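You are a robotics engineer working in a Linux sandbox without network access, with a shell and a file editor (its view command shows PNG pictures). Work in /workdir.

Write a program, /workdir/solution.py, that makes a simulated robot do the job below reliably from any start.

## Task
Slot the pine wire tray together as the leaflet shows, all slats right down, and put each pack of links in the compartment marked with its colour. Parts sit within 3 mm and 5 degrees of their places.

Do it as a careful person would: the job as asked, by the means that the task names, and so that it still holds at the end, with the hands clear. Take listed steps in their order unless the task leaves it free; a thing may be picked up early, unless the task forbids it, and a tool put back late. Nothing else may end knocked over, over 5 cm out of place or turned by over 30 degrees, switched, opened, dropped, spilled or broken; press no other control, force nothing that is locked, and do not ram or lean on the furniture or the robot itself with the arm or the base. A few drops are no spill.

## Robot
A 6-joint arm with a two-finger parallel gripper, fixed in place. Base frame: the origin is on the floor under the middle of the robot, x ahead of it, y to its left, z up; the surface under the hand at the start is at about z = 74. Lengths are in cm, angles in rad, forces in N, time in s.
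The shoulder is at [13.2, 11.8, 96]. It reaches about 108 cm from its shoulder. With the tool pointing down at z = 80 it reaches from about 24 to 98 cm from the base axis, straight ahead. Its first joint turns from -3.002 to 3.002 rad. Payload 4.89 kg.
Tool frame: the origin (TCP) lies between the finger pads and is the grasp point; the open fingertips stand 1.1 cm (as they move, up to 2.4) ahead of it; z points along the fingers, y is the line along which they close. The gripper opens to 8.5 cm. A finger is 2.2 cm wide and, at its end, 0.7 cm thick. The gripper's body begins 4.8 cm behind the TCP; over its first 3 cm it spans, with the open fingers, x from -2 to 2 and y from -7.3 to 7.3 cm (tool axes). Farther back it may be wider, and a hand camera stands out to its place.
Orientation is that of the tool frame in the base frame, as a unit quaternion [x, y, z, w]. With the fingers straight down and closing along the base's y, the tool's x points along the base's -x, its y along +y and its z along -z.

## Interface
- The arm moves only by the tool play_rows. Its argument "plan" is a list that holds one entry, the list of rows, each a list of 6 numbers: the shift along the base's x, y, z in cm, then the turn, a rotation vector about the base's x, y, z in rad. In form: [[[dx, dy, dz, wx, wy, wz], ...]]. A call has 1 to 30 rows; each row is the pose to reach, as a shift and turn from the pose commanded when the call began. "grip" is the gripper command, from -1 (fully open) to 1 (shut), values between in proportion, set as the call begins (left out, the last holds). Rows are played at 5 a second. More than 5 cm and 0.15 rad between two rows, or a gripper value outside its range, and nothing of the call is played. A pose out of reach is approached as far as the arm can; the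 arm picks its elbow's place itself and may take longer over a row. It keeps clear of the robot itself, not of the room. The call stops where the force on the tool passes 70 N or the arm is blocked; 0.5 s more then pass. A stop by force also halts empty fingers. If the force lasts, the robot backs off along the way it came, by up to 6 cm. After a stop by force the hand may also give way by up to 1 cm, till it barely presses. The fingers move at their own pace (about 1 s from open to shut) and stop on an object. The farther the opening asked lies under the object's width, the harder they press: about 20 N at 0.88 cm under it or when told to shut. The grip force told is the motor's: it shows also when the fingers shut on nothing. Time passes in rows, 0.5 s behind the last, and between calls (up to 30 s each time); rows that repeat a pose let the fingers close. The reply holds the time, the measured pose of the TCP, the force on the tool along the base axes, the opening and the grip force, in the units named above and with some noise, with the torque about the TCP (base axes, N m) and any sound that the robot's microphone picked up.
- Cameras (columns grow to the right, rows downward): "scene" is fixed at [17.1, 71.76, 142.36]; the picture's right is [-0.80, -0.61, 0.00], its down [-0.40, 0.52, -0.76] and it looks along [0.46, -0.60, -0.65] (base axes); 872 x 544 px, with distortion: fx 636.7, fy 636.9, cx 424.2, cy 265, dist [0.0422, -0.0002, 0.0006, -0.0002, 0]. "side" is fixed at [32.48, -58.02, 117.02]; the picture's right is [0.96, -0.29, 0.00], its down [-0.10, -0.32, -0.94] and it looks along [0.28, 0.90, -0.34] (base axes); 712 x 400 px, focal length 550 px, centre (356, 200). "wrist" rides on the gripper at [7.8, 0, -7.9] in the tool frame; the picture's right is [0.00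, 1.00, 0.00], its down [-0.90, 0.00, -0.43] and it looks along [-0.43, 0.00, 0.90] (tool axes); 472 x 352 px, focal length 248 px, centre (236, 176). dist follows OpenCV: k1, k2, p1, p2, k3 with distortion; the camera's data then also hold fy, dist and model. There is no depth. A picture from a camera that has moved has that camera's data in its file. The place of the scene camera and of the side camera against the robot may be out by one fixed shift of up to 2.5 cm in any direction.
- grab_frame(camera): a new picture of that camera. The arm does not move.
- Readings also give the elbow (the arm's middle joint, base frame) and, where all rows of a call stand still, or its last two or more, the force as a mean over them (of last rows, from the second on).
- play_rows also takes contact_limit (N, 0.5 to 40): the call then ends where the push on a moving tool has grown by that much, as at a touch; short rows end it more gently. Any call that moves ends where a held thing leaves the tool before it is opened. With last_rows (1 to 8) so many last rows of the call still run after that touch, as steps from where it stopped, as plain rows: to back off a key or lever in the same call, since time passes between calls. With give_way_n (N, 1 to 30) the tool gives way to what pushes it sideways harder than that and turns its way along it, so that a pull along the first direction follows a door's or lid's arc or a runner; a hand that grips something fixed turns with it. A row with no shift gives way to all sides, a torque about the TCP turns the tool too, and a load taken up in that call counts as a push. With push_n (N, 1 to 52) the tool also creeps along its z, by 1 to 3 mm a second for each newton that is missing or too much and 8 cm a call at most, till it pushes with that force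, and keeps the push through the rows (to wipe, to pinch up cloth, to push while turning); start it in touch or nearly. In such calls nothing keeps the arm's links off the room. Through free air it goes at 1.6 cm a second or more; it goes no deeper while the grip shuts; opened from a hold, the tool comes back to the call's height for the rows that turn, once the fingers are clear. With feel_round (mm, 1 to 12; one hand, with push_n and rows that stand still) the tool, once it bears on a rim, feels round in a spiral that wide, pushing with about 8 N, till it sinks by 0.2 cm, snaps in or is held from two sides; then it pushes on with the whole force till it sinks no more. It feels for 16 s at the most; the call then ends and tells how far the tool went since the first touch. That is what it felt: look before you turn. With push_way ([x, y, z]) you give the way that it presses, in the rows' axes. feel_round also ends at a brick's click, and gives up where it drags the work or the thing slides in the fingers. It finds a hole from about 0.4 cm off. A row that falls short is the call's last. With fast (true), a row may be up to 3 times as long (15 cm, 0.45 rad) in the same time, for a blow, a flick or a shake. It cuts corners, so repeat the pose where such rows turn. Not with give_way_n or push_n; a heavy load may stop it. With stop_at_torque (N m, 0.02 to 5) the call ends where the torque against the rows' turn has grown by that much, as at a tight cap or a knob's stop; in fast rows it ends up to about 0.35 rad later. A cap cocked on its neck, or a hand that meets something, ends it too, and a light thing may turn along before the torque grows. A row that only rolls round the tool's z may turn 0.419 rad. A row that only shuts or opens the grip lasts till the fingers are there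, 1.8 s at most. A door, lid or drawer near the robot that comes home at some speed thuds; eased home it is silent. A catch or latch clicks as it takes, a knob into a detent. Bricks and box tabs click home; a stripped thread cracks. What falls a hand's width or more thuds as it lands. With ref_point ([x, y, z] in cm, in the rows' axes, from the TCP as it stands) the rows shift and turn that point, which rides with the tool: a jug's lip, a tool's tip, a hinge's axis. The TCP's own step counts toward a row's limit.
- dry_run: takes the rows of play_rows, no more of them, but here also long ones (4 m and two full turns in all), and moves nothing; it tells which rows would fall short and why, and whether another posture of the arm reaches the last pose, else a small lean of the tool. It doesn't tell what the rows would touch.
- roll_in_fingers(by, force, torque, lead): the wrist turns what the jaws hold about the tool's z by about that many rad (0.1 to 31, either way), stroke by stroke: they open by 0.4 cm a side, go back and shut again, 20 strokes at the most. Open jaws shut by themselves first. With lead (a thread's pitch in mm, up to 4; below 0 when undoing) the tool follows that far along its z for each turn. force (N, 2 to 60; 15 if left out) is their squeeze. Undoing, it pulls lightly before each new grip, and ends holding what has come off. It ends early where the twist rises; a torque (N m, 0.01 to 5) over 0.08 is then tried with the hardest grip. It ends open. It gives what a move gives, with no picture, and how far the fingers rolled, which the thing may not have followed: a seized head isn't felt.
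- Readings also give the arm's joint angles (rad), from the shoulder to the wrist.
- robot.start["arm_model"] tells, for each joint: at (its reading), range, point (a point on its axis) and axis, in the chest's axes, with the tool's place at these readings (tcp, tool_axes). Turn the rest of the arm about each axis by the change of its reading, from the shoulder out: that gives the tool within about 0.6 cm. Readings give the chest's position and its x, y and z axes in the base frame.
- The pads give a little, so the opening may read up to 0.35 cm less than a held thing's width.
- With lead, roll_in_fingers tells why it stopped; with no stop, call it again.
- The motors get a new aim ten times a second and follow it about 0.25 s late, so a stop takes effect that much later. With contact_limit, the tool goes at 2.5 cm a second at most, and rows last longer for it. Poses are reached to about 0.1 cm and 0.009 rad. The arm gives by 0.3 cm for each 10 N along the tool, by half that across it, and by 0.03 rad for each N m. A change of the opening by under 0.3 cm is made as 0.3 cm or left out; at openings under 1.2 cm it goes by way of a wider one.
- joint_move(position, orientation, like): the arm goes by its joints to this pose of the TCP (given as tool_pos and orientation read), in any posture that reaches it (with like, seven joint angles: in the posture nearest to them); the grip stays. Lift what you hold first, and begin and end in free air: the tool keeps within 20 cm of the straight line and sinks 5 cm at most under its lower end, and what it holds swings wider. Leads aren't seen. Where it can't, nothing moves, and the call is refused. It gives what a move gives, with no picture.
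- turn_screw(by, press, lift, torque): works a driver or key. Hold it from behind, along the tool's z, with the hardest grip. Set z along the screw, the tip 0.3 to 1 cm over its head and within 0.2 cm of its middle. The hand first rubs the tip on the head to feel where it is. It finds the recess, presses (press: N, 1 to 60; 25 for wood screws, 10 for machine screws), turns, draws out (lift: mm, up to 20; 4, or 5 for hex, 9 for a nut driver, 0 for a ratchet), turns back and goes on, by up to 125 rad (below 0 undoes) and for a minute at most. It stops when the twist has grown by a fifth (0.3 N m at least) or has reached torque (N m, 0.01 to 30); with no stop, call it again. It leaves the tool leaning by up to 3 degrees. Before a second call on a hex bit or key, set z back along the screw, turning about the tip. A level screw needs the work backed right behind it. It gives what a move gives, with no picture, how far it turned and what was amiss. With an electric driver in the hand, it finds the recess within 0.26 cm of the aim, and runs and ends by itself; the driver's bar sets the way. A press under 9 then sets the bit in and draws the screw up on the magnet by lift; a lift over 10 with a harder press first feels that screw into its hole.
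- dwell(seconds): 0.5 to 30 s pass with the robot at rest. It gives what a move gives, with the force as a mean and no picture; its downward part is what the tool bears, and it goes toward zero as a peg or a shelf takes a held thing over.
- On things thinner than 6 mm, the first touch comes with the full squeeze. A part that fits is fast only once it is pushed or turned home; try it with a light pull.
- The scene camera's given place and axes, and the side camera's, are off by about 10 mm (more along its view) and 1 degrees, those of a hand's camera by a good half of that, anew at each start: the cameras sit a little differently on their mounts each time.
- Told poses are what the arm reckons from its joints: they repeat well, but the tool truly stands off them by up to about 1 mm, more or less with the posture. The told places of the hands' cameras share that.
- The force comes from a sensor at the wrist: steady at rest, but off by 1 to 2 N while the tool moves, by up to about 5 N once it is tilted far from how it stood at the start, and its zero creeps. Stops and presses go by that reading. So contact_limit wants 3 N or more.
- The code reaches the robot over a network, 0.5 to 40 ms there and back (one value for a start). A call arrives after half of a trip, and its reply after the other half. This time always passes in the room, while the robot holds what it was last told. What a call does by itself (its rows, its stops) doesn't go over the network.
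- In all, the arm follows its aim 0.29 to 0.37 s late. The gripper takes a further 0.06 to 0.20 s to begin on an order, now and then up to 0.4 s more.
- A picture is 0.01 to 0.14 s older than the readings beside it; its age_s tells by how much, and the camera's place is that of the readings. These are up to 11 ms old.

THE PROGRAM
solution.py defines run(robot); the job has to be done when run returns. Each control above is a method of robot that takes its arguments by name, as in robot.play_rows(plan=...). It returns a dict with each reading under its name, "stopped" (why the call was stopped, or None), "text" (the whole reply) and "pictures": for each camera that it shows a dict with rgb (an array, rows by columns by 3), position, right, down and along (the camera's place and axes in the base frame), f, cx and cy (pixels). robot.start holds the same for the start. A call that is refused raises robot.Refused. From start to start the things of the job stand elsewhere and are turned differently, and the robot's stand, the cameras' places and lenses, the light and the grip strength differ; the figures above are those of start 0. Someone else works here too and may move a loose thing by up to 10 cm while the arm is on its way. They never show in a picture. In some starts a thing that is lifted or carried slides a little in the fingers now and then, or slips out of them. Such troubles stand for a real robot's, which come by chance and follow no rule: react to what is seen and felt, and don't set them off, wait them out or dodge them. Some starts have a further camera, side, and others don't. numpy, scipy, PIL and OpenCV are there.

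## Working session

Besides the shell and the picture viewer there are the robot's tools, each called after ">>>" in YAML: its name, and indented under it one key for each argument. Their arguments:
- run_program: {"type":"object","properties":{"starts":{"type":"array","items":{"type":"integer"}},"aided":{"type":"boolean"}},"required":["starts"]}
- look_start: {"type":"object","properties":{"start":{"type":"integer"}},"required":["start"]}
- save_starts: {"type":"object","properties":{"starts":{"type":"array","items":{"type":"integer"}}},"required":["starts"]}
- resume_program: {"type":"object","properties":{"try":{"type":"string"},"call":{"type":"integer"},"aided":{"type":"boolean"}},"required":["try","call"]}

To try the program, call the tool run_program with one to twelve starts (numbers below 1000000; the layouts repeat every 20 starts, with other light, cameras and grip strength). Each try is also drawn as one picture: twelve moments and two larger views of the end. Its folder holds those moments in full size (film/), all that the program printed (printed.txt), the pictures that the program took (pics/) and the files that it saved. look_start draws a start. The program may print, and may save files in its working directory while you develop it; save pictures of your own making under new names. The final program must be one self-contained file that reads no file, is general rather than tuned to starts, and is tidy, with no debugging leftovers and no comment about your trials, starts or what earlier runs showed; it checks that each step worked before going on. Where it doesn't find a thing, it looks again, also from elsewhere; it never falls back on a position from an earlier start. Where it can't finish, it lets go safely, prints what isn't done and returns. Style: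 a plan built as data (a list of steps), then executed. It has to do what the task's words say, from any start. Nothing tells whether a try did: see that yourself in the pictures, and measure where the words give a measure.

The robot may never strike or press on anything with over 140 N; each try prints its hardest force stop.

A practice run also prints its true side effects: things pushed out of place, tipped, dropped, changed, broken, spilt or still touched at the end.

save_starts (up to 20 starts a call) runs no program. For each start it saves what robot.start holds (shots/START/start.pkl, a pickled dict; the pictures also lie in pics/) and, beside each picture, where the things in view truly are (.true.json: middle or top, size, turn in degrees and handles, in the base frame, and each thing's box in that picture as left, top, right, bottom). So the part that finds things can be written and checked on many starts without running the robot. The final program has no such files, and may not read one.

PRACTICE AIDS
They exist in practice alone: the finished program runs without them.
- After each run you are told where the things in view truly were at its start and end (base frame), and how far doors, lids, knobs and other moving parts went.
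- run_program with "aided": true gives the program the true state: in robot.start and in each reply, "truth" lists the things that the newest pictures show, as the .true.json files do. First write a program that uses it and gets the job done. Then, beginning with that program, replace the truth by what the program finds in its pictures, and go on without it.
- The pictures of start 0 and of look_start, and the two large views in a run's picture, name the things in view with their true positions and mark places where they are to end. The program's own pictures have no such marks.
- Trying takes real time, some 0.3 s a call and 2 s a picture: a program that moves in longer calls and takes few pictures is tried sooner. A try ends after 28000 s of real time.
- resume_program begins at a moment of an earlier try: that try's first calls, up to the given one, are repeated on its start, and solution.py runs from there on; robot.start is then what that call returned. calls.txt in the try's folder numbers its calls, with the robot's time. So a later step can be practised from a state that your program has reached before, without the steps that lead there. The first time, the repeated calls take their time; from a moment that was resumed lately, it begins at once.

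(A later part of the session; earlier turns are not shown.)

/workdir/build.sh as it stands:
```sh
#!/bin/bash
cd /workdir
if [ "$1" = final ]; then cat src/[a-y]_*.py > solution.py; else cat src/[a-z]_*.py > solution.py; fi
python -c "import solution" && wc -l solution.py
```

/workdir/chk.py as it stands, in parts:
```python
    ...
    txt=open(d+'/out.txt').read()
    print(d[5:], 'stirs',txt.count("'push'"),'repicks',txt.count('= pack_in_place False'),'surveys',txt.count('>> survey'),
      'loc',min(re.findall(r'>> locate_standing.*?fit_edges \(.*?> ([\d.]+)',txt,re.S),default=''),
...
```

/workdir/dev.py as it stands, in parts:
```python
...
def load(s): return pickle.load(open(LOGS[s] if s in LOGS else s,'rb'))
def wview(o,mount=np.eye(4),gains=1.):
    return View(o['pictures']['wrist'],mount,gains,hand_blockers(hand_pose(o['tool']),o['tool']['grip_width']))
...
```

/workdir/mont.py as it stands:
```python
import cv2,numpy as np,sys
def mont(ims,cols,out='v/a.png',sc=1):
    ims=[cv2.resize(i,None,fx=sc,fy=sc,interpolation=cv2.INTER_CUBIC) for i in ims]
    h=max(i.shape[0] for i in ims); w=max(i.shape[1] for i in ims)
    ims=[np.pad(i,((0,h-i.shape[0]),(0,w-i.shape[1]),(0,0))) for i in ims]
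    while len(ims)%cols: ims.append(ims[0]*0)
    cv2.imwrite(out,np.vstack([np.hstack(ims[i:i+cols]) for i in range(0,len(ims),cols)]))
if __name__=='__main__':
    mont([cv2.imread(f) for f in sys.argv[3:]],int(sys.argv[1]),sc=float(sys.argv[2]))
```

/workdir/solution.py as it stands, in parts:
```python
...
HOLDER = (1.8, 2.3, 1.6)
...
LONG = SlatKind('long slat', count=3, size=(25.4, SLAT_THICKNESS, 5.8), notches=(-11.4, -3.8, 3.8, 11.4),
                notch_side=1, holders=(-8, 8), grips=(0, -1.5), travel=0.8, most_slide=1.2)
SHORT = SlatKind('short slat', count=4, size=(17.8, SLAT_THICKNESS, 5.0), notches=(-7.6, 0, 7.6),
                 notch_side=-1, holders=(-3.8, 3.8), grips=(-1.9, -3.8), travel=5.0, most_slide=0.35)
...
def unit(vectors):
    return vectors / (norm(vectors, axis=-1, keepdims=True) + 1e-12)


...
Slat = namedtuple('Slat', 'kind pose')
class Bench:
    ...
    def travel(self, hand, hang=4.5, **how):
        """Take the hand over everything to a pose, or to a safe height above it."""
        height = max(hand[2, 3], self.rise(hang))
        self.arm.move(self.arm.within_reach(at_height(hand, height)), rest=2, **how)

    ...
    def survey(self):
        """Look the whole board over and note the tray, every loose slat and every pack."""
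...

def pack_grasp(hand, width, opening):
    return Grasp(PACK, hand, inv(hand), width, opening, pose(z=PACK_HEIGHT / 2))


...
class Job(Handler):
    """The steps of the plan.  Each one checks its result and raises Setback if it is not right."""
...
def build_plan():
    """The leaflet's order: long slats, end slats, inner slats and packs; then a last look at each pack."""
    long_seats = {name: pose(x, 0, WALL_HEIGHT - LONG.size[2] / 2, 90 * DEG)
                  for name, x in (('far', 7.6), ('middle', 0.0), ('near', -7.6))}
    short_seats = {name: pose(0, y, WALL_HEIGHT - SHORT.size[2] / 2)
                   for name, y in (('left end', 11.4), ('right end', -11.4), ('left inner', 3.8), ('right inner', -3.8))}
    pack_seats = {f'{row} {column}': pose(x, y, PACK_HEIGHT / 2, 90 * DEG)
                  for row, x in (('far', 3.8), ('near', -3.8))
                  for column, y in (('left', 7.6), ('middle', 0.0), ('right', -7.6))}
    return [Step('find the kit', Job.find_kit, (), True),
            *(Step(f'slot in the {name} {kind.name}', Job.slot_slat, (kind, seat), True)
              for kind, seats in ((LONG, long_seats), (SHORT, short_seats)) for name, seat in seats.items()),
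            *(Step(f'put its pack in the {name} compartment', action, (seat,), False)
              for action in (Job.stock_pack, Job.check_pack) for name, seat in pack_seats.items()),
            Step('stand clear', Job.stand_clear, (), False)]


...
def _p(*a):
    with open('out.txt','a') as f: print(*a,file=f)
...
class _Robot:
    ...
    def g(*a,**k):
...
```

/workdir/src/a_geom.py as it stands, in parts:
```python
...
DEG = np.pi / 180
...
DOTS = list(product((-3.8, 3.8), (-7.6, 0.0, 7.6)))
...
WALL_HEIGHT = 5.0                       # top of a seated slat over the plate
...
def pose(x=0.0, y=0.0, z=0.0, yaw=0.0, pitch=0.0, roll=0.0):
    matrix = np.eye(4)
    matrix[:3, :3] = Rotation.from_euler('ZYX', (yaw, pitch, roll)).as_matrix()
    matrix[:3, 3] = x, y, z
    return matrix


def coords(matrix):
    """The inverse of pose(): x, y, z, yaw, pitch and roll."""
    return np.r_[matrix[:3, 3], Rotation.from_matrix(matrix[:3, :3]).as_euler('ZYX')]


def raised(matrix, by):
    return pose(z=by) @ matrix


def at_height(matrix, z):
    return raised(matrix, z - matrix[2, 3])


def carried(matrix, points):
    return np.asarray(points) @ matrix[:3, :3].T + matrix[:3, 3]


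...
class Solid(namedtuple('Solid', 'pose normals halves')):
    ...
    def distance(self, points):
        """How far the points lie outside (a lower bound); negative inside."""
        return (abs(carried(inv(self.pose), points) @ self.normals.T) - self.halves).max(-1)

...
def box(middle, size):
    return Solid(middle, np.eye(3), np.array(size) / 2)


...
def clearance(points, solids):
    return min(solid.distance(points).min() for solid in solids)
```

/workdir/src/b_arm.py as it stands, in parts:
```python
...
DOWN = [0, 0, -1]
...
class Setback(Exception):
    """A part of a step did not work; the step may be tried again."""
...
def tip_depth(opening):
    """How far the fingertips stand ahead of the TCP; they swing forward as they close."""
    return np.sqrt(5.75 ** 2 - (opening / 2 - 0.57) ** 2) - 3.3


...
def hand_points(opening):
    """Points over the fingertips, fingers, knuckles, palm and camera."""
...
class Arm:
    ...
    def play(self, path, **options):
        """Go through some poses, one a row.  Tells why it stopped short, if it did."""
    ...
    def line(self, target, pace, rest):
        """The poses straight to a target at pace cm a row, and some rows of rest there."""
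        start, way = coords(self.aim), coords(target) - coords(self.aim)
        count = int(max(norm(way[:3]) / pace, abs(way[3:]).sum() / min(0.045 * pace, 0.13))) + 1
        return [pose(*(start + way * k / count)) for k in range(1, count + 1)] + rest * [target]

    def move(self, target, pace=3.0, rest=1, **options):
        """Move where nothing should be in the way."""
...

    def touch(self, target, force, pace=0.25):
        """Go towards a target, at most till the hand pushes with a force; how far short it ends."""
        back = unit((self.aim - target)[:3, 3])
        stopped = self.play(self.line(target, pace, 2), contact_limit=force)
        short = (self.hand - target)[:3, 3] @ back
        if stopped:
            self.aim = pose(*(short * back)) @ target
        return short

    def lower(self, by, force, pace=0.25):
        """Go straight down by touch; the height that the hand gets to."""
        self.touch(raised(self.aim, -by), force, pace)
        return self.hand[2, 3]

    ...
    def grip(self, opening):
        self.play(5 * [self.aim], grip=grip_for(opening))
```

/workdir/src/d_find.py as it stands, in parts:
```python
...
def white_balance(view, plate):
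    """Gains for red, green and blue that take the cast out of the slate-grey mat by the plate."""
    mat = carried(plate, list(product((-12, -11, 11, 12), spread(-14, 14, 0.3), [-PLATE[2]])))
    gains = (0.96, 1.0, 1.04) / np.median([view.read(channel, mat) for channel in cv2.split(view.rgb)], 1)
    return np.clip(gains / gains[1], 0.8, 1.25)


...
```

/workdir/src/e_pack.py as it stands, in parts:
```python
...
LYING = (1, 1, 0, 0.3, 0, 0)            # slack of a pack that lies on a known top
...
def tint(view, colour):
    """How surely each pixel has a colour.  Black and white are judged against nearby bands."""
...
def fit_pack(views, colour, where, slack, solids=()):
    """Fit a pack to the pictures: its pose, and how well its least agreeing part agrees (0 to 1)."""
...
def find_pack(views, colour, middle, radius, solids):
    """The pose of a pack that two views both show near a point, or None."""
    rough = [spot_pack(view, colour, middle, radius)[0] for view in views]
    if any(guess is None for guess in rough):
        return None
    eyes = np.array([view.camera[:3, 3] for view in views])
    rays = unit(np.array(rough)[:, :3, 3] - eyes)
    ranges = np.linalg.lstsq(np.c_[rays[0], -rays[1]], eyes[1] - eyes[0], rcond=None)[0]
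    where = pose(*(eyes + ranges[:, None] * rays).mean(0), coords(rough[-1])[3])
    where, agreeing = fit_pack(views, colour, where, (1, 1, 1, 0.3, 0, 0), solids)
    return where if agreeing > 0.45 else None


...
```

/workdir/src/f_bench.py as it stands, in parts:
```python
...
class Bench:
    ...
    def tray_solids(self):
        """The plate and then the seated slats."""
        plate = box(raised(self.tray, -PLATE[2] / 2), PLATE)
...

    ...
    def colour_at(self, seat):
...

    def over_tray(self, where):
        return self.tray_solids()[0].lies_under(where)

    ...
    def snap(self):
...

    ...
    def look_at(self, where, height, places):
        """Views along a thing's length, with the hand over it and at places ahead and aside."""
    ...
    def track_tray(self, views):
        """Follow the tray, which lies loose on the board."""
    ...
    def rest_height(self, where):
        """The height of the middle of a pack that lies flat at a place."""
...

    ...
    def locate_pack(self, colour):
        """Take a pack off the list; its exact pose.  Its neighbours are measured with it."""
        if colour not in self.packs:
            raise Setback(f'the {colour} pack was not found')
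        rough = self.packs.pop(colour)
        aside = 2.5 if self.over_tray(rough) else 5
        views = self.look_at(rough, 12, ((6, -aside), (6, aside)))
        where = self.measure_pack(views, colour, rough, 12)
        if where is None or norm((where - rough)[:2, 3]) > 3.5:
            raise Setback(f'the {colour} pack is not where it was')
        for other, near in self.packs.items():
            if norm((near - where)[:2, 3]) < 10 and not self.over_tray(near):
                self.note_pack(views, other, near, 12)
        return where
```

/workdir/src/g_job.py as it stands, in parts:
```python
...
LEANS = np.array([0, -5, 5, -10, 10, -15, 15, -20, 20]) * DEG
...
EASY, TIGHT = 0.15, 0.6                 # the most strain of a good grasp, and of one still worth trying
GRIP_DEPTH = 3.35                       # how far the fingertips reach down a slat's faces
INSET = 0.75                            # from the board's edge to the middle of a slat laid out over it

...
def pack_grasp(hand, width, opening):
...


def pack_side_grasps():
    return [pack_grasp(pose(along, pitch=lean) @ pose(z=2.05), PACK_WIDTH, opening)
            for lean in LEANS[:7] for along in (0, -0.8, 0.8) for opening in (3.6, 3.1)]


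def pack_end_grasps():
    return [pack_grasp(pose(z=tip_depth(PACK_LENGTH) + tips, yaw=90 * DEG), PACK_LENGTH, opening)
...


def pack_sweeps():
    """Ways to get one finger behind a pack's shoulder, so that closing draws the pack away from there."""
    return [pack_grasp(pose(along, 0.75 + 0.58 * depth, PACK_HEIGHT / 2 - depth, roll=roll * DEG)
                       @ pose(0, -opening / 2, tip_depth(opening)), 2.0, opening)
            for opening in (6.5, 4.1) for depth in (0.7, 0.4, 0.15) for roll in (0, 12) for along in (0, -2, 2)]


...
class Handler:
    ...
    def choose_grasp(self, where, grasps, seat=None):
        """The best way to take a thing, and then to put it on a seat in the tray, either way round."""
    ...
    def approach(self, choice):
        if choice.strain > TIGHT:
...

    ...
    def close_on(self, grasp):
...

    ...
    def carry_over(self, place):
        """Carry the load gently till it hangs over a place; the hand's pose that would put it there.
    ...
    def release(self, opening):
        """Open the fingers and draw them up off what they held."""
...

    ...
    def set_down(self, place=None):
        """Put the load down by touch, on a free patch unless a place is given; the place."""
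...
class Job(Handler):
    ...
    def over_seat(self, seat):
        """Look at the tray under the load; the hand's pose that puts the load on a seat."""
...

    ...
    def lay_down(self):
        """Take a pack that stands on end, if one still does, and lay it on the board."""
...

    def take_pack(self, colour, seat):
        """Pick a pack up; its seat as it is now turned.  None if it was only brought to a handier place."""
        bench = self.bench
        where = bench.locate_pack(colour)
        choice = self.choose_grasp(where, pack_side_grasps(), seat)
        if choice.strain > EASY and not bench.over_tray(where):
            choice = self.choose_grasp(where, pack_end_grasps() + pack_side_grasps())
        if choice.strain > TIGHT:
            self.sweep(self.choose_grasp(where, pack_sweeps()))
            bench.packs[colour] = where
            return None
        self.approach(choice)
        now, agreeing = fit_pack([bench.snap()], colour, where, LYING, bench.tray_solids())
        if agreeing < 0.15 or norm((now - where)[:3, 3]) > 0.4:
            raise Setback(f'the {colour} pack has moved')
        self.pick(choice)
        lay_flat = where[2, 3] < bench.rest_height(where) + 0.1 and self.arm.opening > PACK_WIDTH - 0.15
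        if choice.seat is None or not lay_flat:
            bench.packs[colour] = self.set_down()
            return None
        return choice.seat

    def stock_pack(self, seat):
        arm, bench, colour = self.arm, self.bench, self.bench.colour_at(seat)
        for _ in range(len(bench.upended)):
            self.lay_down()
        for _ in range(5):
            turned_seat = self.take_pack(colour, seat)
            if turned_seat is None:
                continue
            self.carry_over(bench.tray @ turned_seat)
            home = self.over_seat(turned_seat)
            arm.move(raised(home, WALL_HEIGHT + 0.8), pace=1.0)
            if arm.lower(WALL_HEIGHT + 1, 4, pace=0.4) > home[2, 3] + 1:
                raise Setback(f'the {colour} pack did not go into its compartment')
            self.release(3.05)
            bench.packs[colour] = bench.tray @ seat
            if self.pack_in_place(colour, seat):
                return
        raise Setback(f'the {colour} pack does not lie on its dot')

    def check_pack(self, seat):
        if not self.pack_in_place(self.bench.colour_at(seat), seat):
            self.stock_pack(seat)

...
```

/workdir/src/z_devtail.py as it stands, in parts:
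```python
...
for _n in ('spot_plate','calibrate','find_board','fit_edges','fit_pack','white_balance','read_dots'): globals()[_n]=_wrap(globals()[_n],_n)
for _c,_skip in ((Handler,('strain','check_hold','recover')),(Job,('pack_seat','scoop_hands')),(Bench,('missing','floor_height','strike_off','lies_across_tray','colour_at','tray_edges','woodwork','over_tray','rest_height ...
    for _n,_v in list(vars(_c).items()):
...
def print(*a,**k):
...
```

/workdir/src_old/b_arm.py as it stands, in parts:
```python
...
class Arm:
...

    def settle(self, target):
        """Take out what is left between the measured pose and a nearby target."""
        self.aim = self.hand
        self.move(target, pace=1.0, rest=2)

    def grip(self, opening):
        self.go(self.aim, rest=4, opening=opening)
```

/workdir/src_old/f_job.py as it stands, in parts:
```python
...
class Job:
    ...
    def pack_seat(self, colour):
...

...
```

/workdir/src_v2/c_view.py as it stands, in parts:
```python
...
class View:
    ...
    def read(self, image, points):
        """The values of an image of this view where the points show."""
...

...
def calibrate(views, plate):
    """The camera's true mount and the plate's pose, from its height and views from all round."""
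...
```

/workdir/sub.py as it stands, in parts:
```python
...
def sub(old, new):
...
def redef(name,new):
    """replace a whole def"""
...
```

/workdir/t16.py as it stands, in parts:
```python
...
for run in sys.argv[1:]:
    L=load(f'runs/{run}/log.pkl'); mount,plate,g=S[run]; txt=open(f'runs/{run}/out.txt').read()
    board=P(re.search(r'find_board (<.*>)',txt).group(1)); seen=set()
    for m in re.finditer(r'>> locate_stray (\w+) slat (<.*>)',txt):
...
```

```bash
cd /workdir && cat > mk2.py <<'E'
# mount, plate, gains of unaided runs from their logs
from dev import *
import os,re
S=pickle.load(open('S.pkl','rb'))
def P(s):
    c=np.array(re.findall(r'-?[\d.]+',s),float); c[3:]*=DEG; return pose(*c)
for d in sorted(glob.glob('runs/0*_start*')):
    run=d[5:]
    if run<'021' or run in S or not os.path.exists(d+'/log.pkl'): continue
    txt=open(d+'/out.txt').read(); m=re.search(r'= calibrate \((<.*?>) (<.*?>)',txt)
    if not m: continue
    L=load(d+'/log.pkl'); vs=[wview(o) for o in L if o['tag']=='calibrate_camera'][-5:]
    mount,plate=calibrate(vs,P(m.group(2)))
    vs[-1].camera=vs[-1].told@mount
    S[run]=(mount,plate,white_balance(vs[-1],plate)); print(run,S[run][2])
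pickle.dump(S,open('S.pkl','wb'))
E
python mk2.py; cat > t18.py <<'E'
from dev import *
S=pickle.load(open('S.pkl','rb'))
run=sys.argv[1]; col=sys.argv[2]; L=load(f'runs/{run}/log.pkl'); mount,plate,g=S[run]
ims=[]
for k in map(int,sys.argv[3:]):
    v=wview(L[k],mount,g)
    crop=np.s_[:200,120:360]
    ims+=[np.uint8(np.clip(v.rgb*g*1.4,0,255))[...,::-1][crop],np.uint8(255*np.dstack([tint(v,col),tint(v,col),tint(v,'band')]))[crop]]
mont(ims,4,sc=1.5)
E
python t18.py 021_start121 white 173 174 73 74
```

```text
021_start100 [0.95 1.   1.11]
021_start121 [1.04 1.   0.97]
021_start142 [0.99 1.   1.  ]
021_start163 [0.98 1.   1.09]
021_start184 [1.03 1.   1.02]
021_start205 [0.98 1.   1.05]
021_start226 [1.04 1.   1.02]
021_start247 [1.05 1.   1.01]
021_start268 [1.02 1.   1.  ]
021_start289 [1.05 1.   0.97]
021_start310 [1.01 1.   0.97]
021_start331 [1.01 1.   1.02]
```

View /workdir/v/a.png

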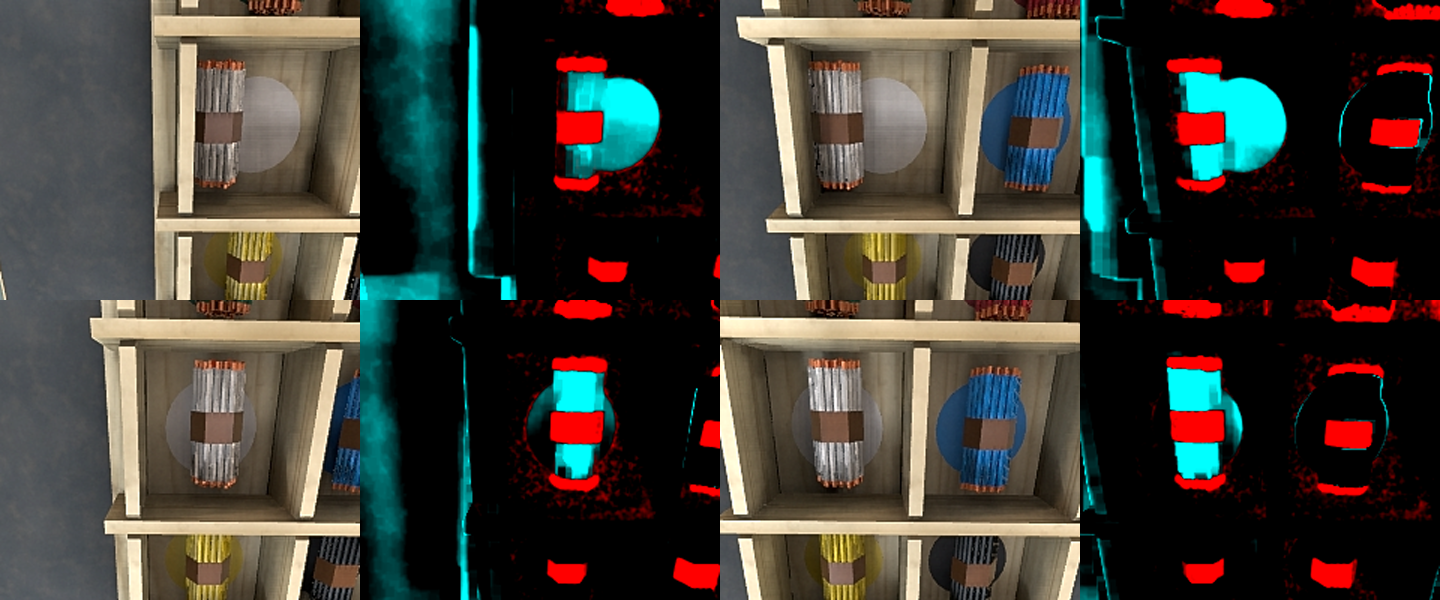

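```bash
cd /workdir && rm -rf src_v3 && cp -r src src_v3 && cat > ed1.py <<'E'
from sub import *
sub("return where if agreeing > 0.45 else None","return where if agreeing > 0.35 else None")
sub('''    def touch(self, target, force, pace=0.25):''','''    def settle(self, target):
        """Take up the joints' play till the hand stands right over a target."""
        for _ in range(3):
            off = (target - self.hand)[:2, 3]
            if norm(off) > 0.04:
                self.play(3 * [pose(*np.clip(off, -0.2, 0.2)) @ self.aim])

    def touch(self, target, force, pace=0.25):''')
redef('pack_side_grasps','''
def pack_side_grasps():
    """Grasps of a lying pack; the deeper ones keep it even if it slides a little."""
    return [pack_grasp(pose(along, pitch=lean) @ pose(z=height + 1.1 * abs(lean)), PACK_WIDTH, opening)
            for height, lean, along, opening in product((1.5, 2.0), LEANS[:7], (0, -0.8, 0.8), (3.6, 3.1))]
''')
redef('pack_sweeps','''
def pack_pinches():
    """Grasps of a pack by its shoulders, which is as deep as the fingers get near a wall."""
    return [pack_grasp(pose(along, pitch=lean) @ pose(z=2.9), min(opening - 0.3, PACK_WIDTH), opening)
            for opening, lean, along in product((3.3, 2.8, 2.4, 2.0), LEANS[:7], (0, -0.8, 0.8))]


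def pack_presses():
    """Ways to set the shut fingertips on top of a pack."""
    return [pack_grasp(pose(along, aside, PACK_HEIGHT / 2 + tip_depth(0), yaw * DEG), 0, 0)
            for aside, along, yaw in product((0, -0.4, 0.4), (0, -0.8, 0.8), (90, 0))]
''')
redef('pick','''
    def reach_in(self, choice, deeper):
        """Go in over a thing as far as there is room; the grasp as the hand then stands."""
        arm, grasp = self.arm, choice.grasp
        swing = tip_depth(grasp.width) - tip_depth(grasp.opening)
        arm.move(choice.hand @ pose(z=0.7), pace=1.0, contact_limit=6)
        arm.touch(choice.hand @ pose(z=-swing - deeper), 4)
        if swing > 0.15:
            arm.move(arm.aim @ pose(z=swing))
        along, _, back = carried(inv(choice.hand), arm.hand[:3, 3])
        return grasp._replace(held=pose(-along, 0, -back) @ grasp.held)

    def pick(self, choice, deeper=0.0):
        """Close the fingers on a thing and lift it a little."""
        self.fumbles.append(choice.hand)
        self.close_on(self.reach_in(choice, deeper))
        self.fumbles.pop()
        self.arm.move(raised(self.arm.aim, 3), pace=1.0)
''')
redef('sweep','')
redef('pack_in_place','''
    def pack_in_place(self, colour, seat, most_off):
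        """Look straight into a compartment: whether its pack lies on its dot."""
        bench = self.bench
        view, = bench.look_at(bench.tray @ seat, 11, [(7, 0)])
        bench.track_tray([view])
        where, agreeing = fit_pack([view], colour, bench.tray @ seat, LYING, bench.tray_solids())
        if agreeing < 0.4:
            return False
        bench.packs[colour] = where
        off = coords(inv(bench.tray @ seat) @ where)
        return norm(off[:2]) < most_off and abs(off[3]) < 4 * DEG
''')
redef('take_pack','''
    def draw_off_wall(self, where, dot):
        """Press lightly on a pack that lies by a wall and draw it towards the middle; about where it ends."""
        arm, choice = self.arm, self.choose_grasp(where, pack_presses())
        way = where[:3, 1] * np.sign((dot - where)[:3, 3] @ where[:3, 1])
        self.approach(choice)
        self.reach_in(choice, deeper=0.3)
        arm.play(arm.line(pose(*(1.8 * way)) @ arm.aim, 0.15, 2), push_n=3, push_way=DOWN)
        arm.aim = at_height(arm.aim, arm.hand[2, 3])
        arm.move(raised(arm.aim, 4.5), pace=1.0)
        return pose(*(1.3 * way)) @ where

    def slide_to_dot(self, choice):
        """Pinch a pack in a compartment, slide it to the middle, where the fingers get deepest, and grip it there."""
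        arm = self.arm
        self.approach(choice)
        grasp = self.reach_in(choice, deeper=0.8)
        arm.grip(0)
        if arm.opening < 1:
            raise Setback('the fingers missed the pack')
        home = at_height(self.bench.tray @ choice.seat @ inv(grasp.held), arm.aim[2, 3] + 0.1)
        shift = ((home - arm.aim) @ grasp.held)[:3, 3]
        for hand in (pose(*shift) @ arm.aim, home):
            arm.move(hand, pace=1.0, contact_limit=10)
        arm.settle(home)
        self.load = grasp._replace(width=PACK_WIDTH, opening=LOOSE)

    def lift_out(self):
        """Get the fingers as far down a pack in the middle of a compartment as they go, and lift it."""
        arm, grasp, height = self.arm, self.load, self.arm.hand[2, 3]
        arm.grip(PACK_WIDTH + 0.2)
        self.close_on(grasp._replace(held=raised(grasp.held, height - arm.lower(1, 4, pace=0.1))))
        arm.move(raised(arm.aim, 3), pace=1.0)

    def put_in(self, seat):
        """Lower the held pack into a compartment till the knuckles are level with the walls."""
        arm, bench = self.arm, self.bench
        self.carry_over(bench.tray @ seat)
        home = self.over_seat(seat)
        arm.move(raised(home, WALL_HEIGHT + 0.8), pace=1.0)
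        while clearance(carried(home, hand_points(LOOSE)), bench.tray_solids()) < 0:
            home = raised(home, 0.05)
        if arm.touch(home, 4, pace=0.4) > 1:
            raise Setback('the pack did not go into its compartment')
        arm.settle(home)

    def shift_pack(self, where, seat):
        """Bring a pack that lies in some compartment a step nearer to its seat; where it then is."""
        bench = self.bench
        dot = min((pose(*dot) @ pose(*-seat[:2, 3]) @ seat for dot in DOTS), key=lambda dot: norm(bench.tray @ dot - where))
        choice = self.choose_grasp(where, pack_pinches(), dot)
        if choice.strain > 2 * EASY:
            return self.draw_off_wall(where, bench.tray @ dot)
        self.slide_to_dot(choice)
        if not np.allclose(dot, seat):
            self.lift_out()
            self.put_in(seat @ inv(dot) @ choice.seat)
        self.release(LOOSE)
        return bench.tray @ seat

    def fetch_pack(self, colour, where, seat):
        """Bring a pack to its seat, or else to a handier place; where it then is."""
        bench = self.bench
        choice = self.choose_grasp(where, pack_side_grasps(), seat)
        if choice.strain > EASY:
            choice = self.choose_grasp(where, pack_end_grasps() + pack_side_grasps())
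        self.approach(choice)
        now, agreeing = fit_pack([bench.snap()], colour, where, LYING, bench.tray_solids())
        if agreeing < 0.15 or norm((now - where)[:3, 3]) > 0.4:
            raise Setback(f'the {colour} pack has moved')
        self.pick(choice)
        lay_flat = where[2, 3] < bench.rest_height(where) + 0.1 and self.arm.opening > PACK_WIDTH - 0.15
        if choice.seat is None or not lay_flat:
            return self.set_down()
        self.put_in(choice.seat)
        self.release(LOOSE)
        return bench.tray @ seat
''')
redef('stock_pack','''
    def stock_pack(self, seat):
        bench, colour = self.bench, self.bench.colour_at(seat)
        for _ in range(len(bench.upended)):
            self.lay_down()
        for _ in range(5):
            where = bench.locate_pack(colour)
            where = self.shift_pack(where, seat) if bench.in_tray(where) else self.fetch_pack(colour, where, seat)
            bench.packs[colour] = where
            if np.allclose(where, bench.tray @ seat) and self.pack_in_place(colour, seat, 0.2):
                return
        raise Setback(f'the {colour} pack does not lie on its dot')
''')
sub("self.pack_in_place(self.bench.colour_at(seat), seat):","self.pack_in_place(self.bench.colour_at(seat), seat, 0.26):")
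sub("INSET = 0.75 ","LOOSE = 2.95                            # the opening that lets a pack go in a compartment\nINSET = 0.75 ")
redef('over_tray','''
    def in_tray(self, where):
        return box(raised(self.tray, WALL_HEIGHT / 2), (15.2, 22.8, WALL_HEIGHT + 1)).distance(where[:3, 3]) < 0
''')
sub('''        aside = 2.5 if self.over_tray(rough) else 5
        views = self.look_at(rough, 12, ((6, -aside), (6, aside)))
''','''        aside = 2.5 if self.in_tray(rough) else 5
        views = self.look_at(rough, 12, ((6, -aside), (6, aside)))
        if self.in_tray(rough):
            self.track_tray(views)
''')
sub("not self.over_tray(near)","not self.in_tray(near)")
sub("'over_tray',","'in_tray',")
E
python ed1.py; grep -n "over_tray" src/*; ./build.sh; cat exp3.py; cat exp4.py | head -60
```

```text
1646 solution.py

# injected drops
import os as _os
_rng=np.random.default_rng(int.from_bytes(_os.urandom(4),'little'))
_D={'armed':False,'seen':set()}
_co=carry_out
def carry_out(job,step):
    _D['job']=job
    kind='pack' if 'pack' in step.what else 'long' if 'long' in step.what else 'short' if 'short' in step.what else None
    _D['armed']=step.what not in _D['seen'] and _rng.random()<DROP.get(kind,0); _D['seen'].add(step.what)
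    return _co(job,step)
_tr=Bench.travel
def _travel(self,hand,hang=4.5,**how):
    if how.get('pace')==0.8 and _D['armed']:
        _D['armed']=False; arm=self.arm
        h=max(hand[2,3],self.rise(hang)); path=arm.line(arm.within_reach(at_height(hand,h)),0.8,5)
        k=int(_rng.uniform(*WHEN)*(len(path)-5))
        if k: arm.play(path[:k])
        arm.play(path[k:k+5],grip=grip_for(_D['job'].load.width+0.7)); arm.grip(0); _p('INJECTED DROP')
        raise Setback('DROP')
    return _tr(self,hand,hang,**how)
Bench.travel=_travel
_bp=build_plan
def build_plan(): return [s for s in _bp() if 'pack' in DROP or 'pack' not in s.what]

def _run(robot):
    job=Job(robot); arm=job.arm; b=job.bench
    b.rise(12); robot.grab_frame(camera='scene')
    t=[t for t in _S['truth'] if 'floor' in t['name']][0]
    T=pose(t['centre'][0],t['centre'][1],76.4,(t['yaw']+90)*DEG); print(_f(T))
    for w in (4.2,4.6,5.0,5.3):
        h=T@pose(-3.8,0,8.5,90*DEG)
        b.travel(h,grip=grip_for(w)); arm.move(h,rest=2)
        z=arm.lower(6,3,pace=0.2)
        print(w,arm.opening,'tips',round(z-tip_depth(w)-76.4,2),arm.reading['contact_force'])
        arm.grip(3); arm.move(h)
    # shut fingers sideways against a wall, at several depths
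    for d in (0.4,1.2,2.2,3.2):
        h=T@pose(-3.8,0,5-d+tip_depth(0),90*DEG)
        b.travel(h,grip=grip_for(0)); arm.move(h,rest=2)
        arm.play(arm.line(pose(3.2)@h,0.1,1),contact_limit=3)
        print(d,'half thickness',round(T[0,3]-.3-arm.hand[0,3],2),arm.reading['contact_force'])
        arm.move(h)
```

```bash
cd /workdir && cat exp_head.py; echo -----; cat exp2.py | head -70; grep -n "stock_pack" runs/021_start121/out.txt | head -2;  grep -n -B3 "stock_pack" runs/021_start121/out.txt | head -5 | cut -c1-100; sed -n '243,250p' runs/021_start121/calls.txt
```

```text
import numpy as np, pickle, time
from scipy.spatial.transform import Rotation as Rot
DOWN = Rot.from_quat([0,1,0,0])
def ori(yaw=0., pitch=0., roll=0.):
    "deg; yaw about base z; pitch about tool y; roll about tool x"
    return Rot.from_euler('z',yaw,degrees=True)*DOWN*Rot.from_euler('y',pitch,degrees=True)*Rot.from_euler('x',roll,degrees=True)
class Arm:
    def __init__(s, robot):
        s.r=robot; s.last=robot.start; s.sync(); s.log=[]; s.tag=""
    def sync(s):
        s.p=np.array(s.last['tool_pos'],float); s.R=Rot.from_quat(s.last['orientation'])
    def go(s,p=None,R=None,step=4.,turn=.14,hold=1,show=False,**kw):
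        p=s.p if p is None else np.array(p,float); R=s.R if R is None else R
        while True:
            d=p-s.p; w=(R*s.R.inv()).as_rotvec()
            n=max(1,int(np.ceil(max(np.linalg.norm(d)/step,np.linalg.norm(w)/turn))))
            m=min(n,30-hold)
            rows=[list(map(float,np.r_[d,w]*k/n)) for k in range(1,m+1)]
            if m==n: rows+= [rows[-1]]*hold
            s.last=s.r.play_rows(plan=[rows],**kw)
            if show: print(s.last['text'])
            if s.last['stopped']:
                print('STOP',s.last['stopped']); s.sync(); return s.last
            s.p=s.p+d*m/n; s.R=Rot.from_rotvec(w*m/n)*s.R
            if m==n: return s.last
    def st(s,tag=''):
        l=s.last
        print(tag,'t',l['t'],'cmd',np.round(s.p,2),'err',np.round(np.array(l['tool_pos'])-s.p,2),'rot',np.round((Rot.from_quat(l['orientation'])*s.R.inv()).as_rotvec(),3),'F',l['contact_force'],'M',l['moment'],'w',l['grip_width'],l['gripper_force'])
    def snap(s,cam='wrist'):
        o=s.r.grab_frame(camera=cam); o["tool"]=s.last; o["tag"]=s.tag; s.log.append(o); return o
    def save(s): pickle.dump(s.log,open('log.pkl','wb'))
import builtins
def fprint(*a):
    with open('out.txt','a') as f: builtins.print(*a,file=f)
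def G(w): return 1-2*w/8.5
def find(a,name,near=None,snap=True):
    o=a.snap() if snap else a.last
    c=[t for t in o['truth'] if name in t['name']]
    if not c and snap: c=[t for t in a.snap('scene')['truth'] if name in t['name']]
    if not c: return None
    near=a.p if near is None else near
    return min(c,key=lambda t:np.linalg.norm(np.array(t['centre'])-near))
def rel(a,name,tag,snap=False):
    a.tag=name+' '+tag
    t=find(a,name,snap=snap); l=a.last
    if t is None: print(name,tag,'unseen'); return
    fprint(f"{name} {tag} t={l['t']}",a.R.inv().apply(np.array(t['centre'])-l['tool_pos']).round(1),t['centre'],t['yaw'],t['tilt'],t['foot_top_z'],'F',l['contact_force'],l['moment'],'w',l['grip_width'],l['gripper_force'],[k for k in l['text'].split('\n') if 'sound' in k or 'hear' in k])
def run(robot):
    a=Arm(robot)
    try: job(a,robot)
    finally: a.save()
def job(a,robot):
-----

# deliberate offsets at the slot
_offs=iter([(0.2,0,0),(0.0,0.3,0),(0.15,-0.2,0.8),(0.2,0,0),(0,0.25,0),(-0.3,0.1,0),(0.15,-0.15,1.0)])
_gs=Job.gauge_slat
def _g(self,kind,seat):
    _gs(self,kind,seat); o=next(_offs,(0,0,0)); _p('OFFSET',o)
    self.load=self.load._replace(held=self.load.held@pose(o[0],o[1],0,o[2]*DEG))
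Job.gauge_slat=_g
462:>> stock_pack <3.80 7.60 1.12|90.0 0.0 0.0>
517:>> stock_pack <3.80 0.00 1.12|90.0 0.0 0.0>
459-      #217 t=426.4 <71.17 17.25 84.94|-0.1 -10.1 0.0> F[-1.0, -0.1, -0.1] M[0.02, -0.15, -0.02] 
460-   = feel_height 81.39
461-   = press_home True
462:>> stock_pack <3.80 7.60 1.12|90.0 0.0 0.0>
--
243 478.7 s play_rows
244 478.8 s grab_frame
245 480.4 s play_rows
246 480.5 s grab_frame
247 483.0 s play_rows
248 484.7 s play_rows
249 484.7 s grab_frame
250 487.2 s play_rows
```

```bash
cd /workdir && cat > ed2.py <<'E'
from sub import *
redef('slide_to_dot','''
    def slide_to_dot(self, choice):
        """Pinch a pack in a compartment and slide it to the middle."""
        arm = self.arm
        self.approach(choice)
        grasp = self.reach_in(choice, deeper=0.8)
        arm.grip(0)
        home = at_height(self.bench.tray @ choice.seat @ inv(grasp.held), arm.aim[2, 3] + 0.1)
        unturned = pose(*((home - arm.aim) @ grasp.held)[:3, 3]) @ arm.aim
        if arm.opening < 1 or any(arm.play(arm.line(hand, 0.5, 2), contact_limit=10) for hand in (unturned, home)):
            self.release(grasp.opening)
            raise Setback('the pack could not be slid in its compartment')
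        arm.settle(home)
        self.load = grasp._replace(width=PACK_WIDTH, opening=LOOSE)
''')
sub("dot = min((pose(*dot) @ pose(*-seat[:2, 3]) @ seat for dot in DOTS), key=lambda dot: norm(bench.tray @ dot - where))",
    "dot = min(map(pack_seat, DOTS), key=lambda dot: norm((bench.tray @ dot - where)[:2, 3]))")
sub("def pack_grasp(",'''def pack_seat(dot):
    return pose(*dot, PACK_HEIGHT / 2, 90 * DEG)


def pack_grasp(''')
sub("pose(x, y, PACK_HEIGHT / 2, 90 * DEG)","pack_seat((x, y))")
E
python ed2.py; cat > mkres.py <<'E'
# mkres.py RUN [STAGE] : dev build that resumes at the pack phase
from dev import *
import re,os
run=sys.argv[1]; S=pickle.load(open('S.pkl','rb')); mount,plate,g=S[run]
txt=open(f'runs/{run}/out.txt').read(); head=txt[:txt.index('>> stock_pack')]
def P(s):
    c=np.array(re.findall(r'-?[\d.]+',s),float); c[3:]*=DEG; return pose(*c)
t=re.findall(r'#\d+ t=(\S+)',head)[-1]
call=[l.split()[0] for l in open(f'runs/{run}/calls.txt') if l.split()[1]==t and 'play' in l][-1]
board=P(re.findall(r'find_board (<.*>)',head)[0])
st=[P(s) for s in re.findall(r'<.*?>',re.search(r'   standing (.*)',head).group(1))]
hold=[(inv(board)@w@pose(a,0,(HOLDER[2]-k.size[2])/2)).tolist() for w,k in zip(st,3*[LONG]+4*[SHORT]) for a in k.holders]
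dots={c:(float(x),float(y)) for c,x,y in re.findall(r'(\w+):\((\S+) (\S+?)\)',re.search(r'read_dots (.*)',head).group(1))}
os.system('./build.sh')
open('solution.py','a').write(f'''
def _fk(self):
    b=self.bench; b.mount=np.array({mount.tolist()}); b.gains=np.array({g.tolist()}); b.tray=np.array({plate.tolist()}); b.board=np.array({board.tolist()})
    b.holders=list(np.array({hold})); b.dots={dots}
    b.seated=[Slat(*s.arguments) for s in _bp() if 'slot' in s.what]
    b.survey()
Job.find_kit=_fk
_bp=build_plan
def build_plan(): return [s for s in _bp() if 'slot' not in s.what]
STAGE=iter({sys.argv[2] if len(sys.argv)>2 else []})
_pi=Job.put_in
def _put(self,seat):
    o=None if _S.get('staged')==tuple(seat[:2,3]) else next(STAGE,None); _S['staged']=tuple(seat[:2,3])
    if o is None: return _pi(self,seat)
    _p('STAGE',o); arm=self.arm
    cx,cy,dx,dy,yaw=o; seat=pose(cx,cy)@seat
    seat=min((seat@pose(yaw=yaw*DEG),seat@pose(yaw=(yaw+180)*DEG)),key=lambda s:abs(coords(self.bench.tray@s@inv(self.load.held))[3]))
    _pi(self,seat); z=arm.aim[2,3]
    if abs(dx)>1.5 or abs(dy)>1.5:
        self.release(LOOSE); d=np.array([dx,dy,0.]); u=unit(d)
        h=self.bench.tray@pose(*(-2.6*u))@pose(*seat[:2,3],1.15+tip_depth(0),90*DEG if abs(dy)>abs(dx) else 0)
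        self.bench.travel(h,grip=1); arm.touch(h,3,pace=.5); arm.play(arm.line(pose(*(d+.15*u))@arm.aim,.15,2),contact_limit=4)
        arm.move(pose(*(-.3*u))@arm.aim); arm.move(raised(arm.aim,6)); raise Setback('STAGED')
    arm.move(raised(arm.aim,.9)); arm.move(pose(dx,dy)@arm.aim,pace=.3); arm.lower(1,3,pace=.1)
Job.put_in=_put
''')
print('call',call)
E
python mkres.py 021_start142; for s in 121 184 205 247 268; do python mkres.py 021_start$s | tail -1; done; python mkres.py 021_start142
```

```text
1649 solution.py
call 216
call 217
call 282
call 256
call 258
call 270
1649 solution.py
call 216
```

>>> resume_program:
  try: "021_start142"
  call: 216
  aided: true

```text
start 142: the program ran to its end; ended at 949 s after 290 calls; force stops 0; side effects: none; picture: runs/022_start142/film.png
truly, at the start (base frame, cm): long notched slat middle [74.5, 51.0, 77.9], turned 0.0 degrees; long notched slat middle [74.5, 55.5, 77.9], turned 0.0 degrees; long notched slat middle [74.5, 60.0, 77.9], turned 0.0 degrees; short notched slat middle [74.5, 13.0, 77.5], turned -90.0 degrees; short notched slat middle [74.5, 9.0, 77.5], turned -90.0 degrees; short notched slat middle [74.5, 5.0, 77.5], turned -90.0 degrees; short notched slat middle [74.5, 1.0, 77.5], turned -90.0 degrees; red link pack middle [62.5, 28.5, 76.1], turned 0.0 degrees; blue link pack middle [63.2, 45.6, 76.1], turned 129.0 degrees; black link pack middle [55.6, 35.4, 75.1], turned -91.0 degrees; green link pack middle [62.5, 18.5, 76.1], turned 0.0 degrees; white link pack middle [62.5, 38.5, 76.1], turned 0.0 degrees; yellow link pack middle [62.5, 23.5, 76.1], turned 0.0 degrees; tray kit board middle [74.5, 31.0, 75.3], turned -90.0 degrees; grooved pine floor middle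 [78.0, 31.0, 75.7], turned -90.0 degrees
truly, at the end (base frame, cm): long notched slat middle [85.7, 31.0, 78.5], turned -90.0 degrees; long notched slat middle [78.1, 31.0, 78.5], turned -90.0 degrees; long notched slat middle [70.4, 31.0, 78.5], turned 90.0 degrees; short notched slat middle [78.1, 42.4, 78.9], turned -90.0 degrees; short notched slat middle [78.1, 19.6, 78.9], turned -90.0 degrees; short notched slat middle [78.1, 34.8, 78.9], turned -90.0 degrees; short notched slat middle [78.1, 27.2, 78.9], turned -90.0 degrees; red link pack middle [82.1, 38.5, 77.5], turned 90.0 degrees; blue link pack middle [82.0, 31.0, 77.5], turned 88.0 degrees; black link pack middle [81.8, 23.4, 77.5], turned -91.0 degrees; green link pack middle [74.4, 38.6, 77.5], turned -91.0 degrees; white link pack middle [74.3, 31.0, 77.5], turned -91.0 degrees; yellow link pack middle [74.3, 23.4, 77.5], turned -90.0 degrees; tray kit board middle [74.5, 31.0, 75.3], turned -90.0 degrees; grooved pine floor middle [78.0, 31.0, 75.7], turned -90.0 degrees
far middle: (row 5: the held thing left the tool; the commanded pose is now
near middle: (row 4: the held thing left the tool; the commanded pose is no
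The tray is slotted together and stocked.
sim t 949.0 pics 93 real 501
```

```bash
cd /workdir && cat > lg2.sh <<'E'
#!/bin/bash
awk -v p="$2" -v k="${4:-1}" '$0~p{c++} c>=k{print}' runs/$1/out.txt | grep -v "'grip': -1.0\|fit_edges\|>> choose\|>> approach\|>> pick\|reach_in\|>> find_stray\|= find_stray\|>> over_seat\|   packs\|   standing\|   strays\|>> free_place\|carry_over\|>> locate_\|>> close_on\|^!! \|= set_down\|>> set_down\|find_board\|= shift\|= fetch" | awk '/ pic /{l=$0; next} l{print l; l=""} {print}' | sed 's/^ *//; s/M\[.*\] w/w/; s/the force on the tool.*//; s/notched slat //; s/wrist TRUTH//; s/link pack //; s/((5.80 2.60 2.25).* 0) /../; s/ t=[0-9.]*//' | cut -c1-130 | head -$3
E
chmod +x lg2.sh; ./lg2.sh 022_start142 stock_pack 100
```

```text
>> stock_pack <3.80 7.60 1.12|90.0 0.0 0.0>
#19 pic 8  long [70.4, 31.0, 78.5] yaw 90.0 tilt 0 inhand [ 1.82 -2.4  -9.57]
= fit_pack red (<62.56 28.49 75.91|0.1 0.0 0.0> 0.94)
= fit_pack red (<62.55 28.48 76.06|0.0 0.0 0.0> 0.93)
= fit_pack yellow (<62.54 23.49 75.94|-0.3 0.0 0.0> 0.91)
= fit_pack yellow (<62.53 23.51 76.06|-0.3 0.0 0.0> 0.90)
= locate_pack red <62.55 28.48 76.06|0.0 0.0 0.0>
>> fetch_pack red <62.55 28.48 76.06|0.0 0.0 0.0> <3.80 7.60 1.12|90.0 0.0 0.0>
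= choose_grasp (0.00 ..<62.55 28.48 77.56|0.0 0.0 0.0> <3.80 7.60 1.12|90.0 0.0 0.0>)
#20 <62.51 28.44 87.36|0.2 0.1 0.0> F[0.8, 0.5, 0.3] w3.57 {'grip': 0.15} 
#21 <62.54 28.44 82.03|0.2 0.1 0.0> F[0.3, -0.5, 0.2] w3.57 {} 
#22 pic 9  red [62.5, 28.5, 76.1] yaw 0.0 tilt 0 inhand [-0.03  0.06 -5.93]
= fit_pack red (<62.49 28.46 76.06|0.2 0.0 0.0> 0.91)
#23 <62.55 28.47 78.28|0.2 0.1 0.0> F[0.4, -0.9, -0.1] w3.57 {'cont': 6} 
#24 <62.54 28.46 77.47|0.2 0.1 0.0> F[0.6, -0.6, 0.6] w3.57 {'cont': 4} 
#25 <62.54 28.46 77.48|0.2 0.1 0.0> F[0.6, -1.1, 0.9] w2.55 {'grip': 1.0} 
#26 <62.54 28.46 80.47|0.2 0.1 0.0> F[0.1, 0.2, -0.7] w2.55 {} 
>> put_in <3.80 7.60 1.12|90.0 0.0 0.0>
#27 <62.54 28.50 86.32|0.2 0.1 0.0> F[0.2, -0.2, -1.9] w2.55 {} 
#28 <72.24 33.49 86.24|44.9 0.2 0.2> F[-0.5, -0.7, -1.0] w2.55 {} 
#29 <81.94 38.44 86.32|89.8 -0.1 0.1> F[-0.6, -1.0, -0.8] w2.55 {} 
#30 <81.93 38.46 86.32|89.9 0.0 0.2> F[-0.2, -0.6, -1.1] w2.55 {} 
#31 pic 10  red [81.9, 38.5, 85.0] yaw 90.0 tilt 0 inhand [ 0.04  0.03 -1.32]
= over_seat <81.93 38.47 78.87|89.7 0.0 0.0>
#32 <81.92 38.48 84.65|89.9 0.0 0.2> F[0.5, 0.1, 0.2] w2.55 {} 
#33 <81.95 38.47 79.63|89.9 0.0 0.2> F[-0.2, -0.6, -0.7] w2.55 {'cont': 4} 
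>> release 2.95
#34 <81.95 38.47 79.67|89.9 0.0 0.2> F[-0.1, -0.5, 0.6] w2.96 {'grip': 0.31} 
#35 <81.91 38.48 84.17|89.9 0.0 0.2> F[0.0, -0.9, -0.8] w2.96 {} 
>> pack_in_place red <3.80 7.60 1.12|90.0 0.0 0.0> 0.20
#36 <81.90 38.46 87.34|89.9 0.0 0.2> F[0.5, 0.1, -0.4] w2.96 {} 
#39 pic 11  long [85.7, 31.0, 78.5] yaw -90.0 tilt 0 inhand [ 0.47  3.75 -9.96]
= fit_pack red (<82.11 38.46 77.47|89.7 0.0 0.0> 0.96)
= pack_in_place red True
>> stock_pack <3.80 0.00 1.12|90.0 0.0 0.0>
#43 pic 13  short [78.1, 42.4, 78.9] yaw -90.0 tilt 0 inhand [ 6.08  4.34 -9.16]
= fit_pack blue (<63.24 45.59 76.07|-51.4 0.0 0.0> 0.89)
= fit_pack blue (<63.24 45.59 76.06|-51.4 0.0 0.0> 0.89)
= fit_pack white (<62.55 38.42 75.93|0.1 0.0 0.0> 0.80)
= fit_pack white (<62.54 38.47 76.06|-0.0 0.0 0.0> 0.77)
= locate_pack blue <63.24 45.59 76.06|-51.4 0.0 0.0>
>> fetch_pack blue <63.24 45.59 76.06|-51.4 0.0 0.0> <3.80 0.00 1.12|90.0 0.0 0.0>
= choose_grasp (0.00 ..<63.24 45.59 77.56|-51.4 0.0 0.0> <3.80 0.00 1.12|-90.0 0.0 0.0>)
#44 <63.23 45.56 87.36|-51.3 -0.0 0.3> F[0.2, -0.5, -0.9] w3.65 {'grip': 0.15} 
#45 <63.25 45.53 82.08|-51.3 -0.0 0.3> F[-0.1, -0.5, 0.2] w3.65 {} 
#46 pic 14  blue [63.2, 45.6, 76.1] yaw 129.0 tilt 0 inhand [-0.09 -0.02 -5.98]
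= fit_pack blue (<63.14 45.64 76.06|-51.7 0.0 0.0> 0.83)
#47 <63.24 45.57 78.30|-51.3 -0.0 0.3> F[0.0, -0.2, -0.5] w3.65 {'cont': 6} 
#48 <63.23 45.54 77.51|-51.3 -0.0 0.3> F[0.0, -0.5, 0.2] w3.65 {'cont': 4} 
#49 <63.24 45.54 77.52|-51.3 -0.0 0.3> F[-0.2, -0.5, 0.0] w2.55 {'grip': 1.0} 
#50 <63.20 45.54 80.44|-51.3 -0.0 0.3> F[-0.6, -0.5, 0.0] w0.0 {} STOP : the held thing left the too
PRINT put its pack in the far middle compartment: a move was cut short (stopped in row 5: the held thing left the tool; the comman
#51 <63.24 45.53 87.38|-51.3 -0.0 0.3> F[0.0, -0.6, -0.2] w0.0 {} 
>> survey
#52 <63.24 45.53 94.83|-51.3 -0.0 0.3> F[0.3, -0.3, -1.2] w0.0 {} 
#66 pic 21  short [78.1, 42.4, 78.9] yaw -90.0 tilt 0 inhand [  5.94 -12.59 -21.48]
>> stock_pack <3.80 0.00 1.12|90.0 0.0 0.0>
#70 pic 23  short [78.1, 42.4, 78.9] yaw -90.0 tilt 0 inhand [ 5.66  4.76 -9.16]
= fit_pack blue (<63.24 45.65 76.06|-53.0 0.0 0.0> 0.88)
= fit_pack blue (<63.24 45.65 76.06|-53.1 0.0 0.0> 0.88)
= fit_pack white (<62.54 38.43 75.97|0.1 0.0 0.0> 0.75)
= fit_pack white (<62.53 38.46 76.06|0.1 0.0 0.0> 0.73)
= locate_pack blue <63.24 45.65 76.06|-53.1 0.0 0.0>
>> fetch_pack blue <63.24 45.65 76.06|-53.1 0.0 0.0> <3.80 0.00 1.12|90.0 0.0 0.0>
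= choose_grasp (0.00 ..<63.24 45.65 77.56|-53.1 0.0 0.0> <3.80 0.00 1.12|-90.0 0.0 0.0>)
#71 <63.32 45.64 87.34|-52.8 -0.1 -0.1> F[0.2, -0.8, 0.0] w3.65 {'grip': 0.15} 
#72 <63.29 45.64 82.08|-52.8 -0.1 -0.1> F[0.4, -0.8, 0.5] w3.65 {} 
#73 pic 24  blue [63.2, 45.7, 76.1] yaw 127.0 tilt 0 inhand [-0.11 -0.02 -5.98]
= fit_pack blue (<63.17 45.71 76.06|-53.5 0.0 0.0> 0.83)
#74 <63.31 45.62 78.29|-52.8 -0.1 -0.1> F[-0.1, -0.2, 0.5] w3.65 {'cont': 6} 
#75 <63.29 45.65 77.52|-52.8 -0.1 -0.1> F[0.2, 0.0, 0.0] w3.65 {'cont': 4} 
#76 <63.29 45.65 77.53|-52.8 -0.1 -0.1> F[-0.1, -0.2, 0.7] w2.55 {'grip': 1.0} 
#77 <63.27 45.63 80.46|-52.8 -0.1 -0.1> F[0.3, -0.6, 0.2] w2.55 {} 
>> put_in <3.80 0.00 1.12|-90.0 0.0 0.0>
#78 <63.27 45.60 86.26|-52.8 -0.1 -0.1> F[0.2, -0.4, -1.4] w2.55 {} 
#79 <76.98 34.81 86.30|-80.1 0.0 -0.2> F[0.6, 0.1, -0.6] w2.55 {} 
#80 <81.95 30.86 86.25|-90.2 0.2 0.1> F[-0.7, -0.5, -0.9] w2.55 {} 
#81 pic 25  blue [81.9, 30.9, 84.8] yaw 90.0 tilt 0 inhand [-0.03 -0.05 -1.45]
= over_seat <81.87 30.92 78.92|-90.3 0.0 0.0>
#82 <81.92 30.92 84.69|-90.0 0.2 0.1> F[0.2, -0.5, -0.2] w2.55 {} 
#83 <81.92 30.94 79.66|-90.2 0.2 0.1> F[-0.4, -0.5, -1.2] w2.55 {'cont': 4} 
#84 <81.86 30.87 79.69|-90.2 0.2 0.1> F[0.4, -0.7, -0.2] w2.55 {} 
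#85 <81.86 30.97 79.64|-90.2 0.2 0.1> F[-0.2, -0.4, -1.1] w2.55 {} 
#86 <81.86 30.97 79.64|-90.0 0.2 0.1> F[-0.3, -0.4, -0.4] w2.55 {} 
>> release 2.95
#87 <81.86 30.97 79.67|-90.0 0.2 0.1> F[0.0, -0.7, 0.3] w2.96 {'grip': 0.31} 
#88 <81.85 30.94 84.16|-90.0 0.2 0.1> F[0.3, -0.5, 0.1] w2.96 {} 
>> pack_in_place blue <3.80 0.00 1.12|90.0 0.0 0.0> 0.20
#89 <81.86 30.94 87.34|-90.2 0.2 0.1> F[0.7, -0.6, -0.5] w2.96 {} 
#91 pic 26  short [78.0, 27.2, 78.9] yaw -90.0 tilt 0 inhand [-3.18 -3.84 -9.59]
= fit_pack blue (<82.02 31.02 77.47|87.4 0.0 0.0> 0.92)
= pack_in_place blue True
>> stock_pack <3.80 -7.60 1.12|90.0 0.0 0.0>
#95 pic 28  yellow [62.5, 23.5, 76.1] yaw 0.0 tilt 0 inhand [  5.83   1.85 -11.23]
= fit_pack black (<55.68 35.38 74.69|-91.0 0.0 0.0> 0.91)
= fit_pack black (<55.65 35.39 75.06|-90.9 0.0 0.0> 0.86)
= fit_pack white (<62.58 38.45 76.01|-0.2 0.0 0.0> 0.92)
= fit_pack white (<62.55 38.45 76.06|-0.2 0.0 0.0> 0.92)
= locate_pack black <55.65 35.39 75.06|-90.9 0.0 0.0>
>> fetch_pack black <55.65 35.39 75.06|-90.9 0.0 0.0> <3.80 -7.60 1.12|90.0 0.0 0.0>
```

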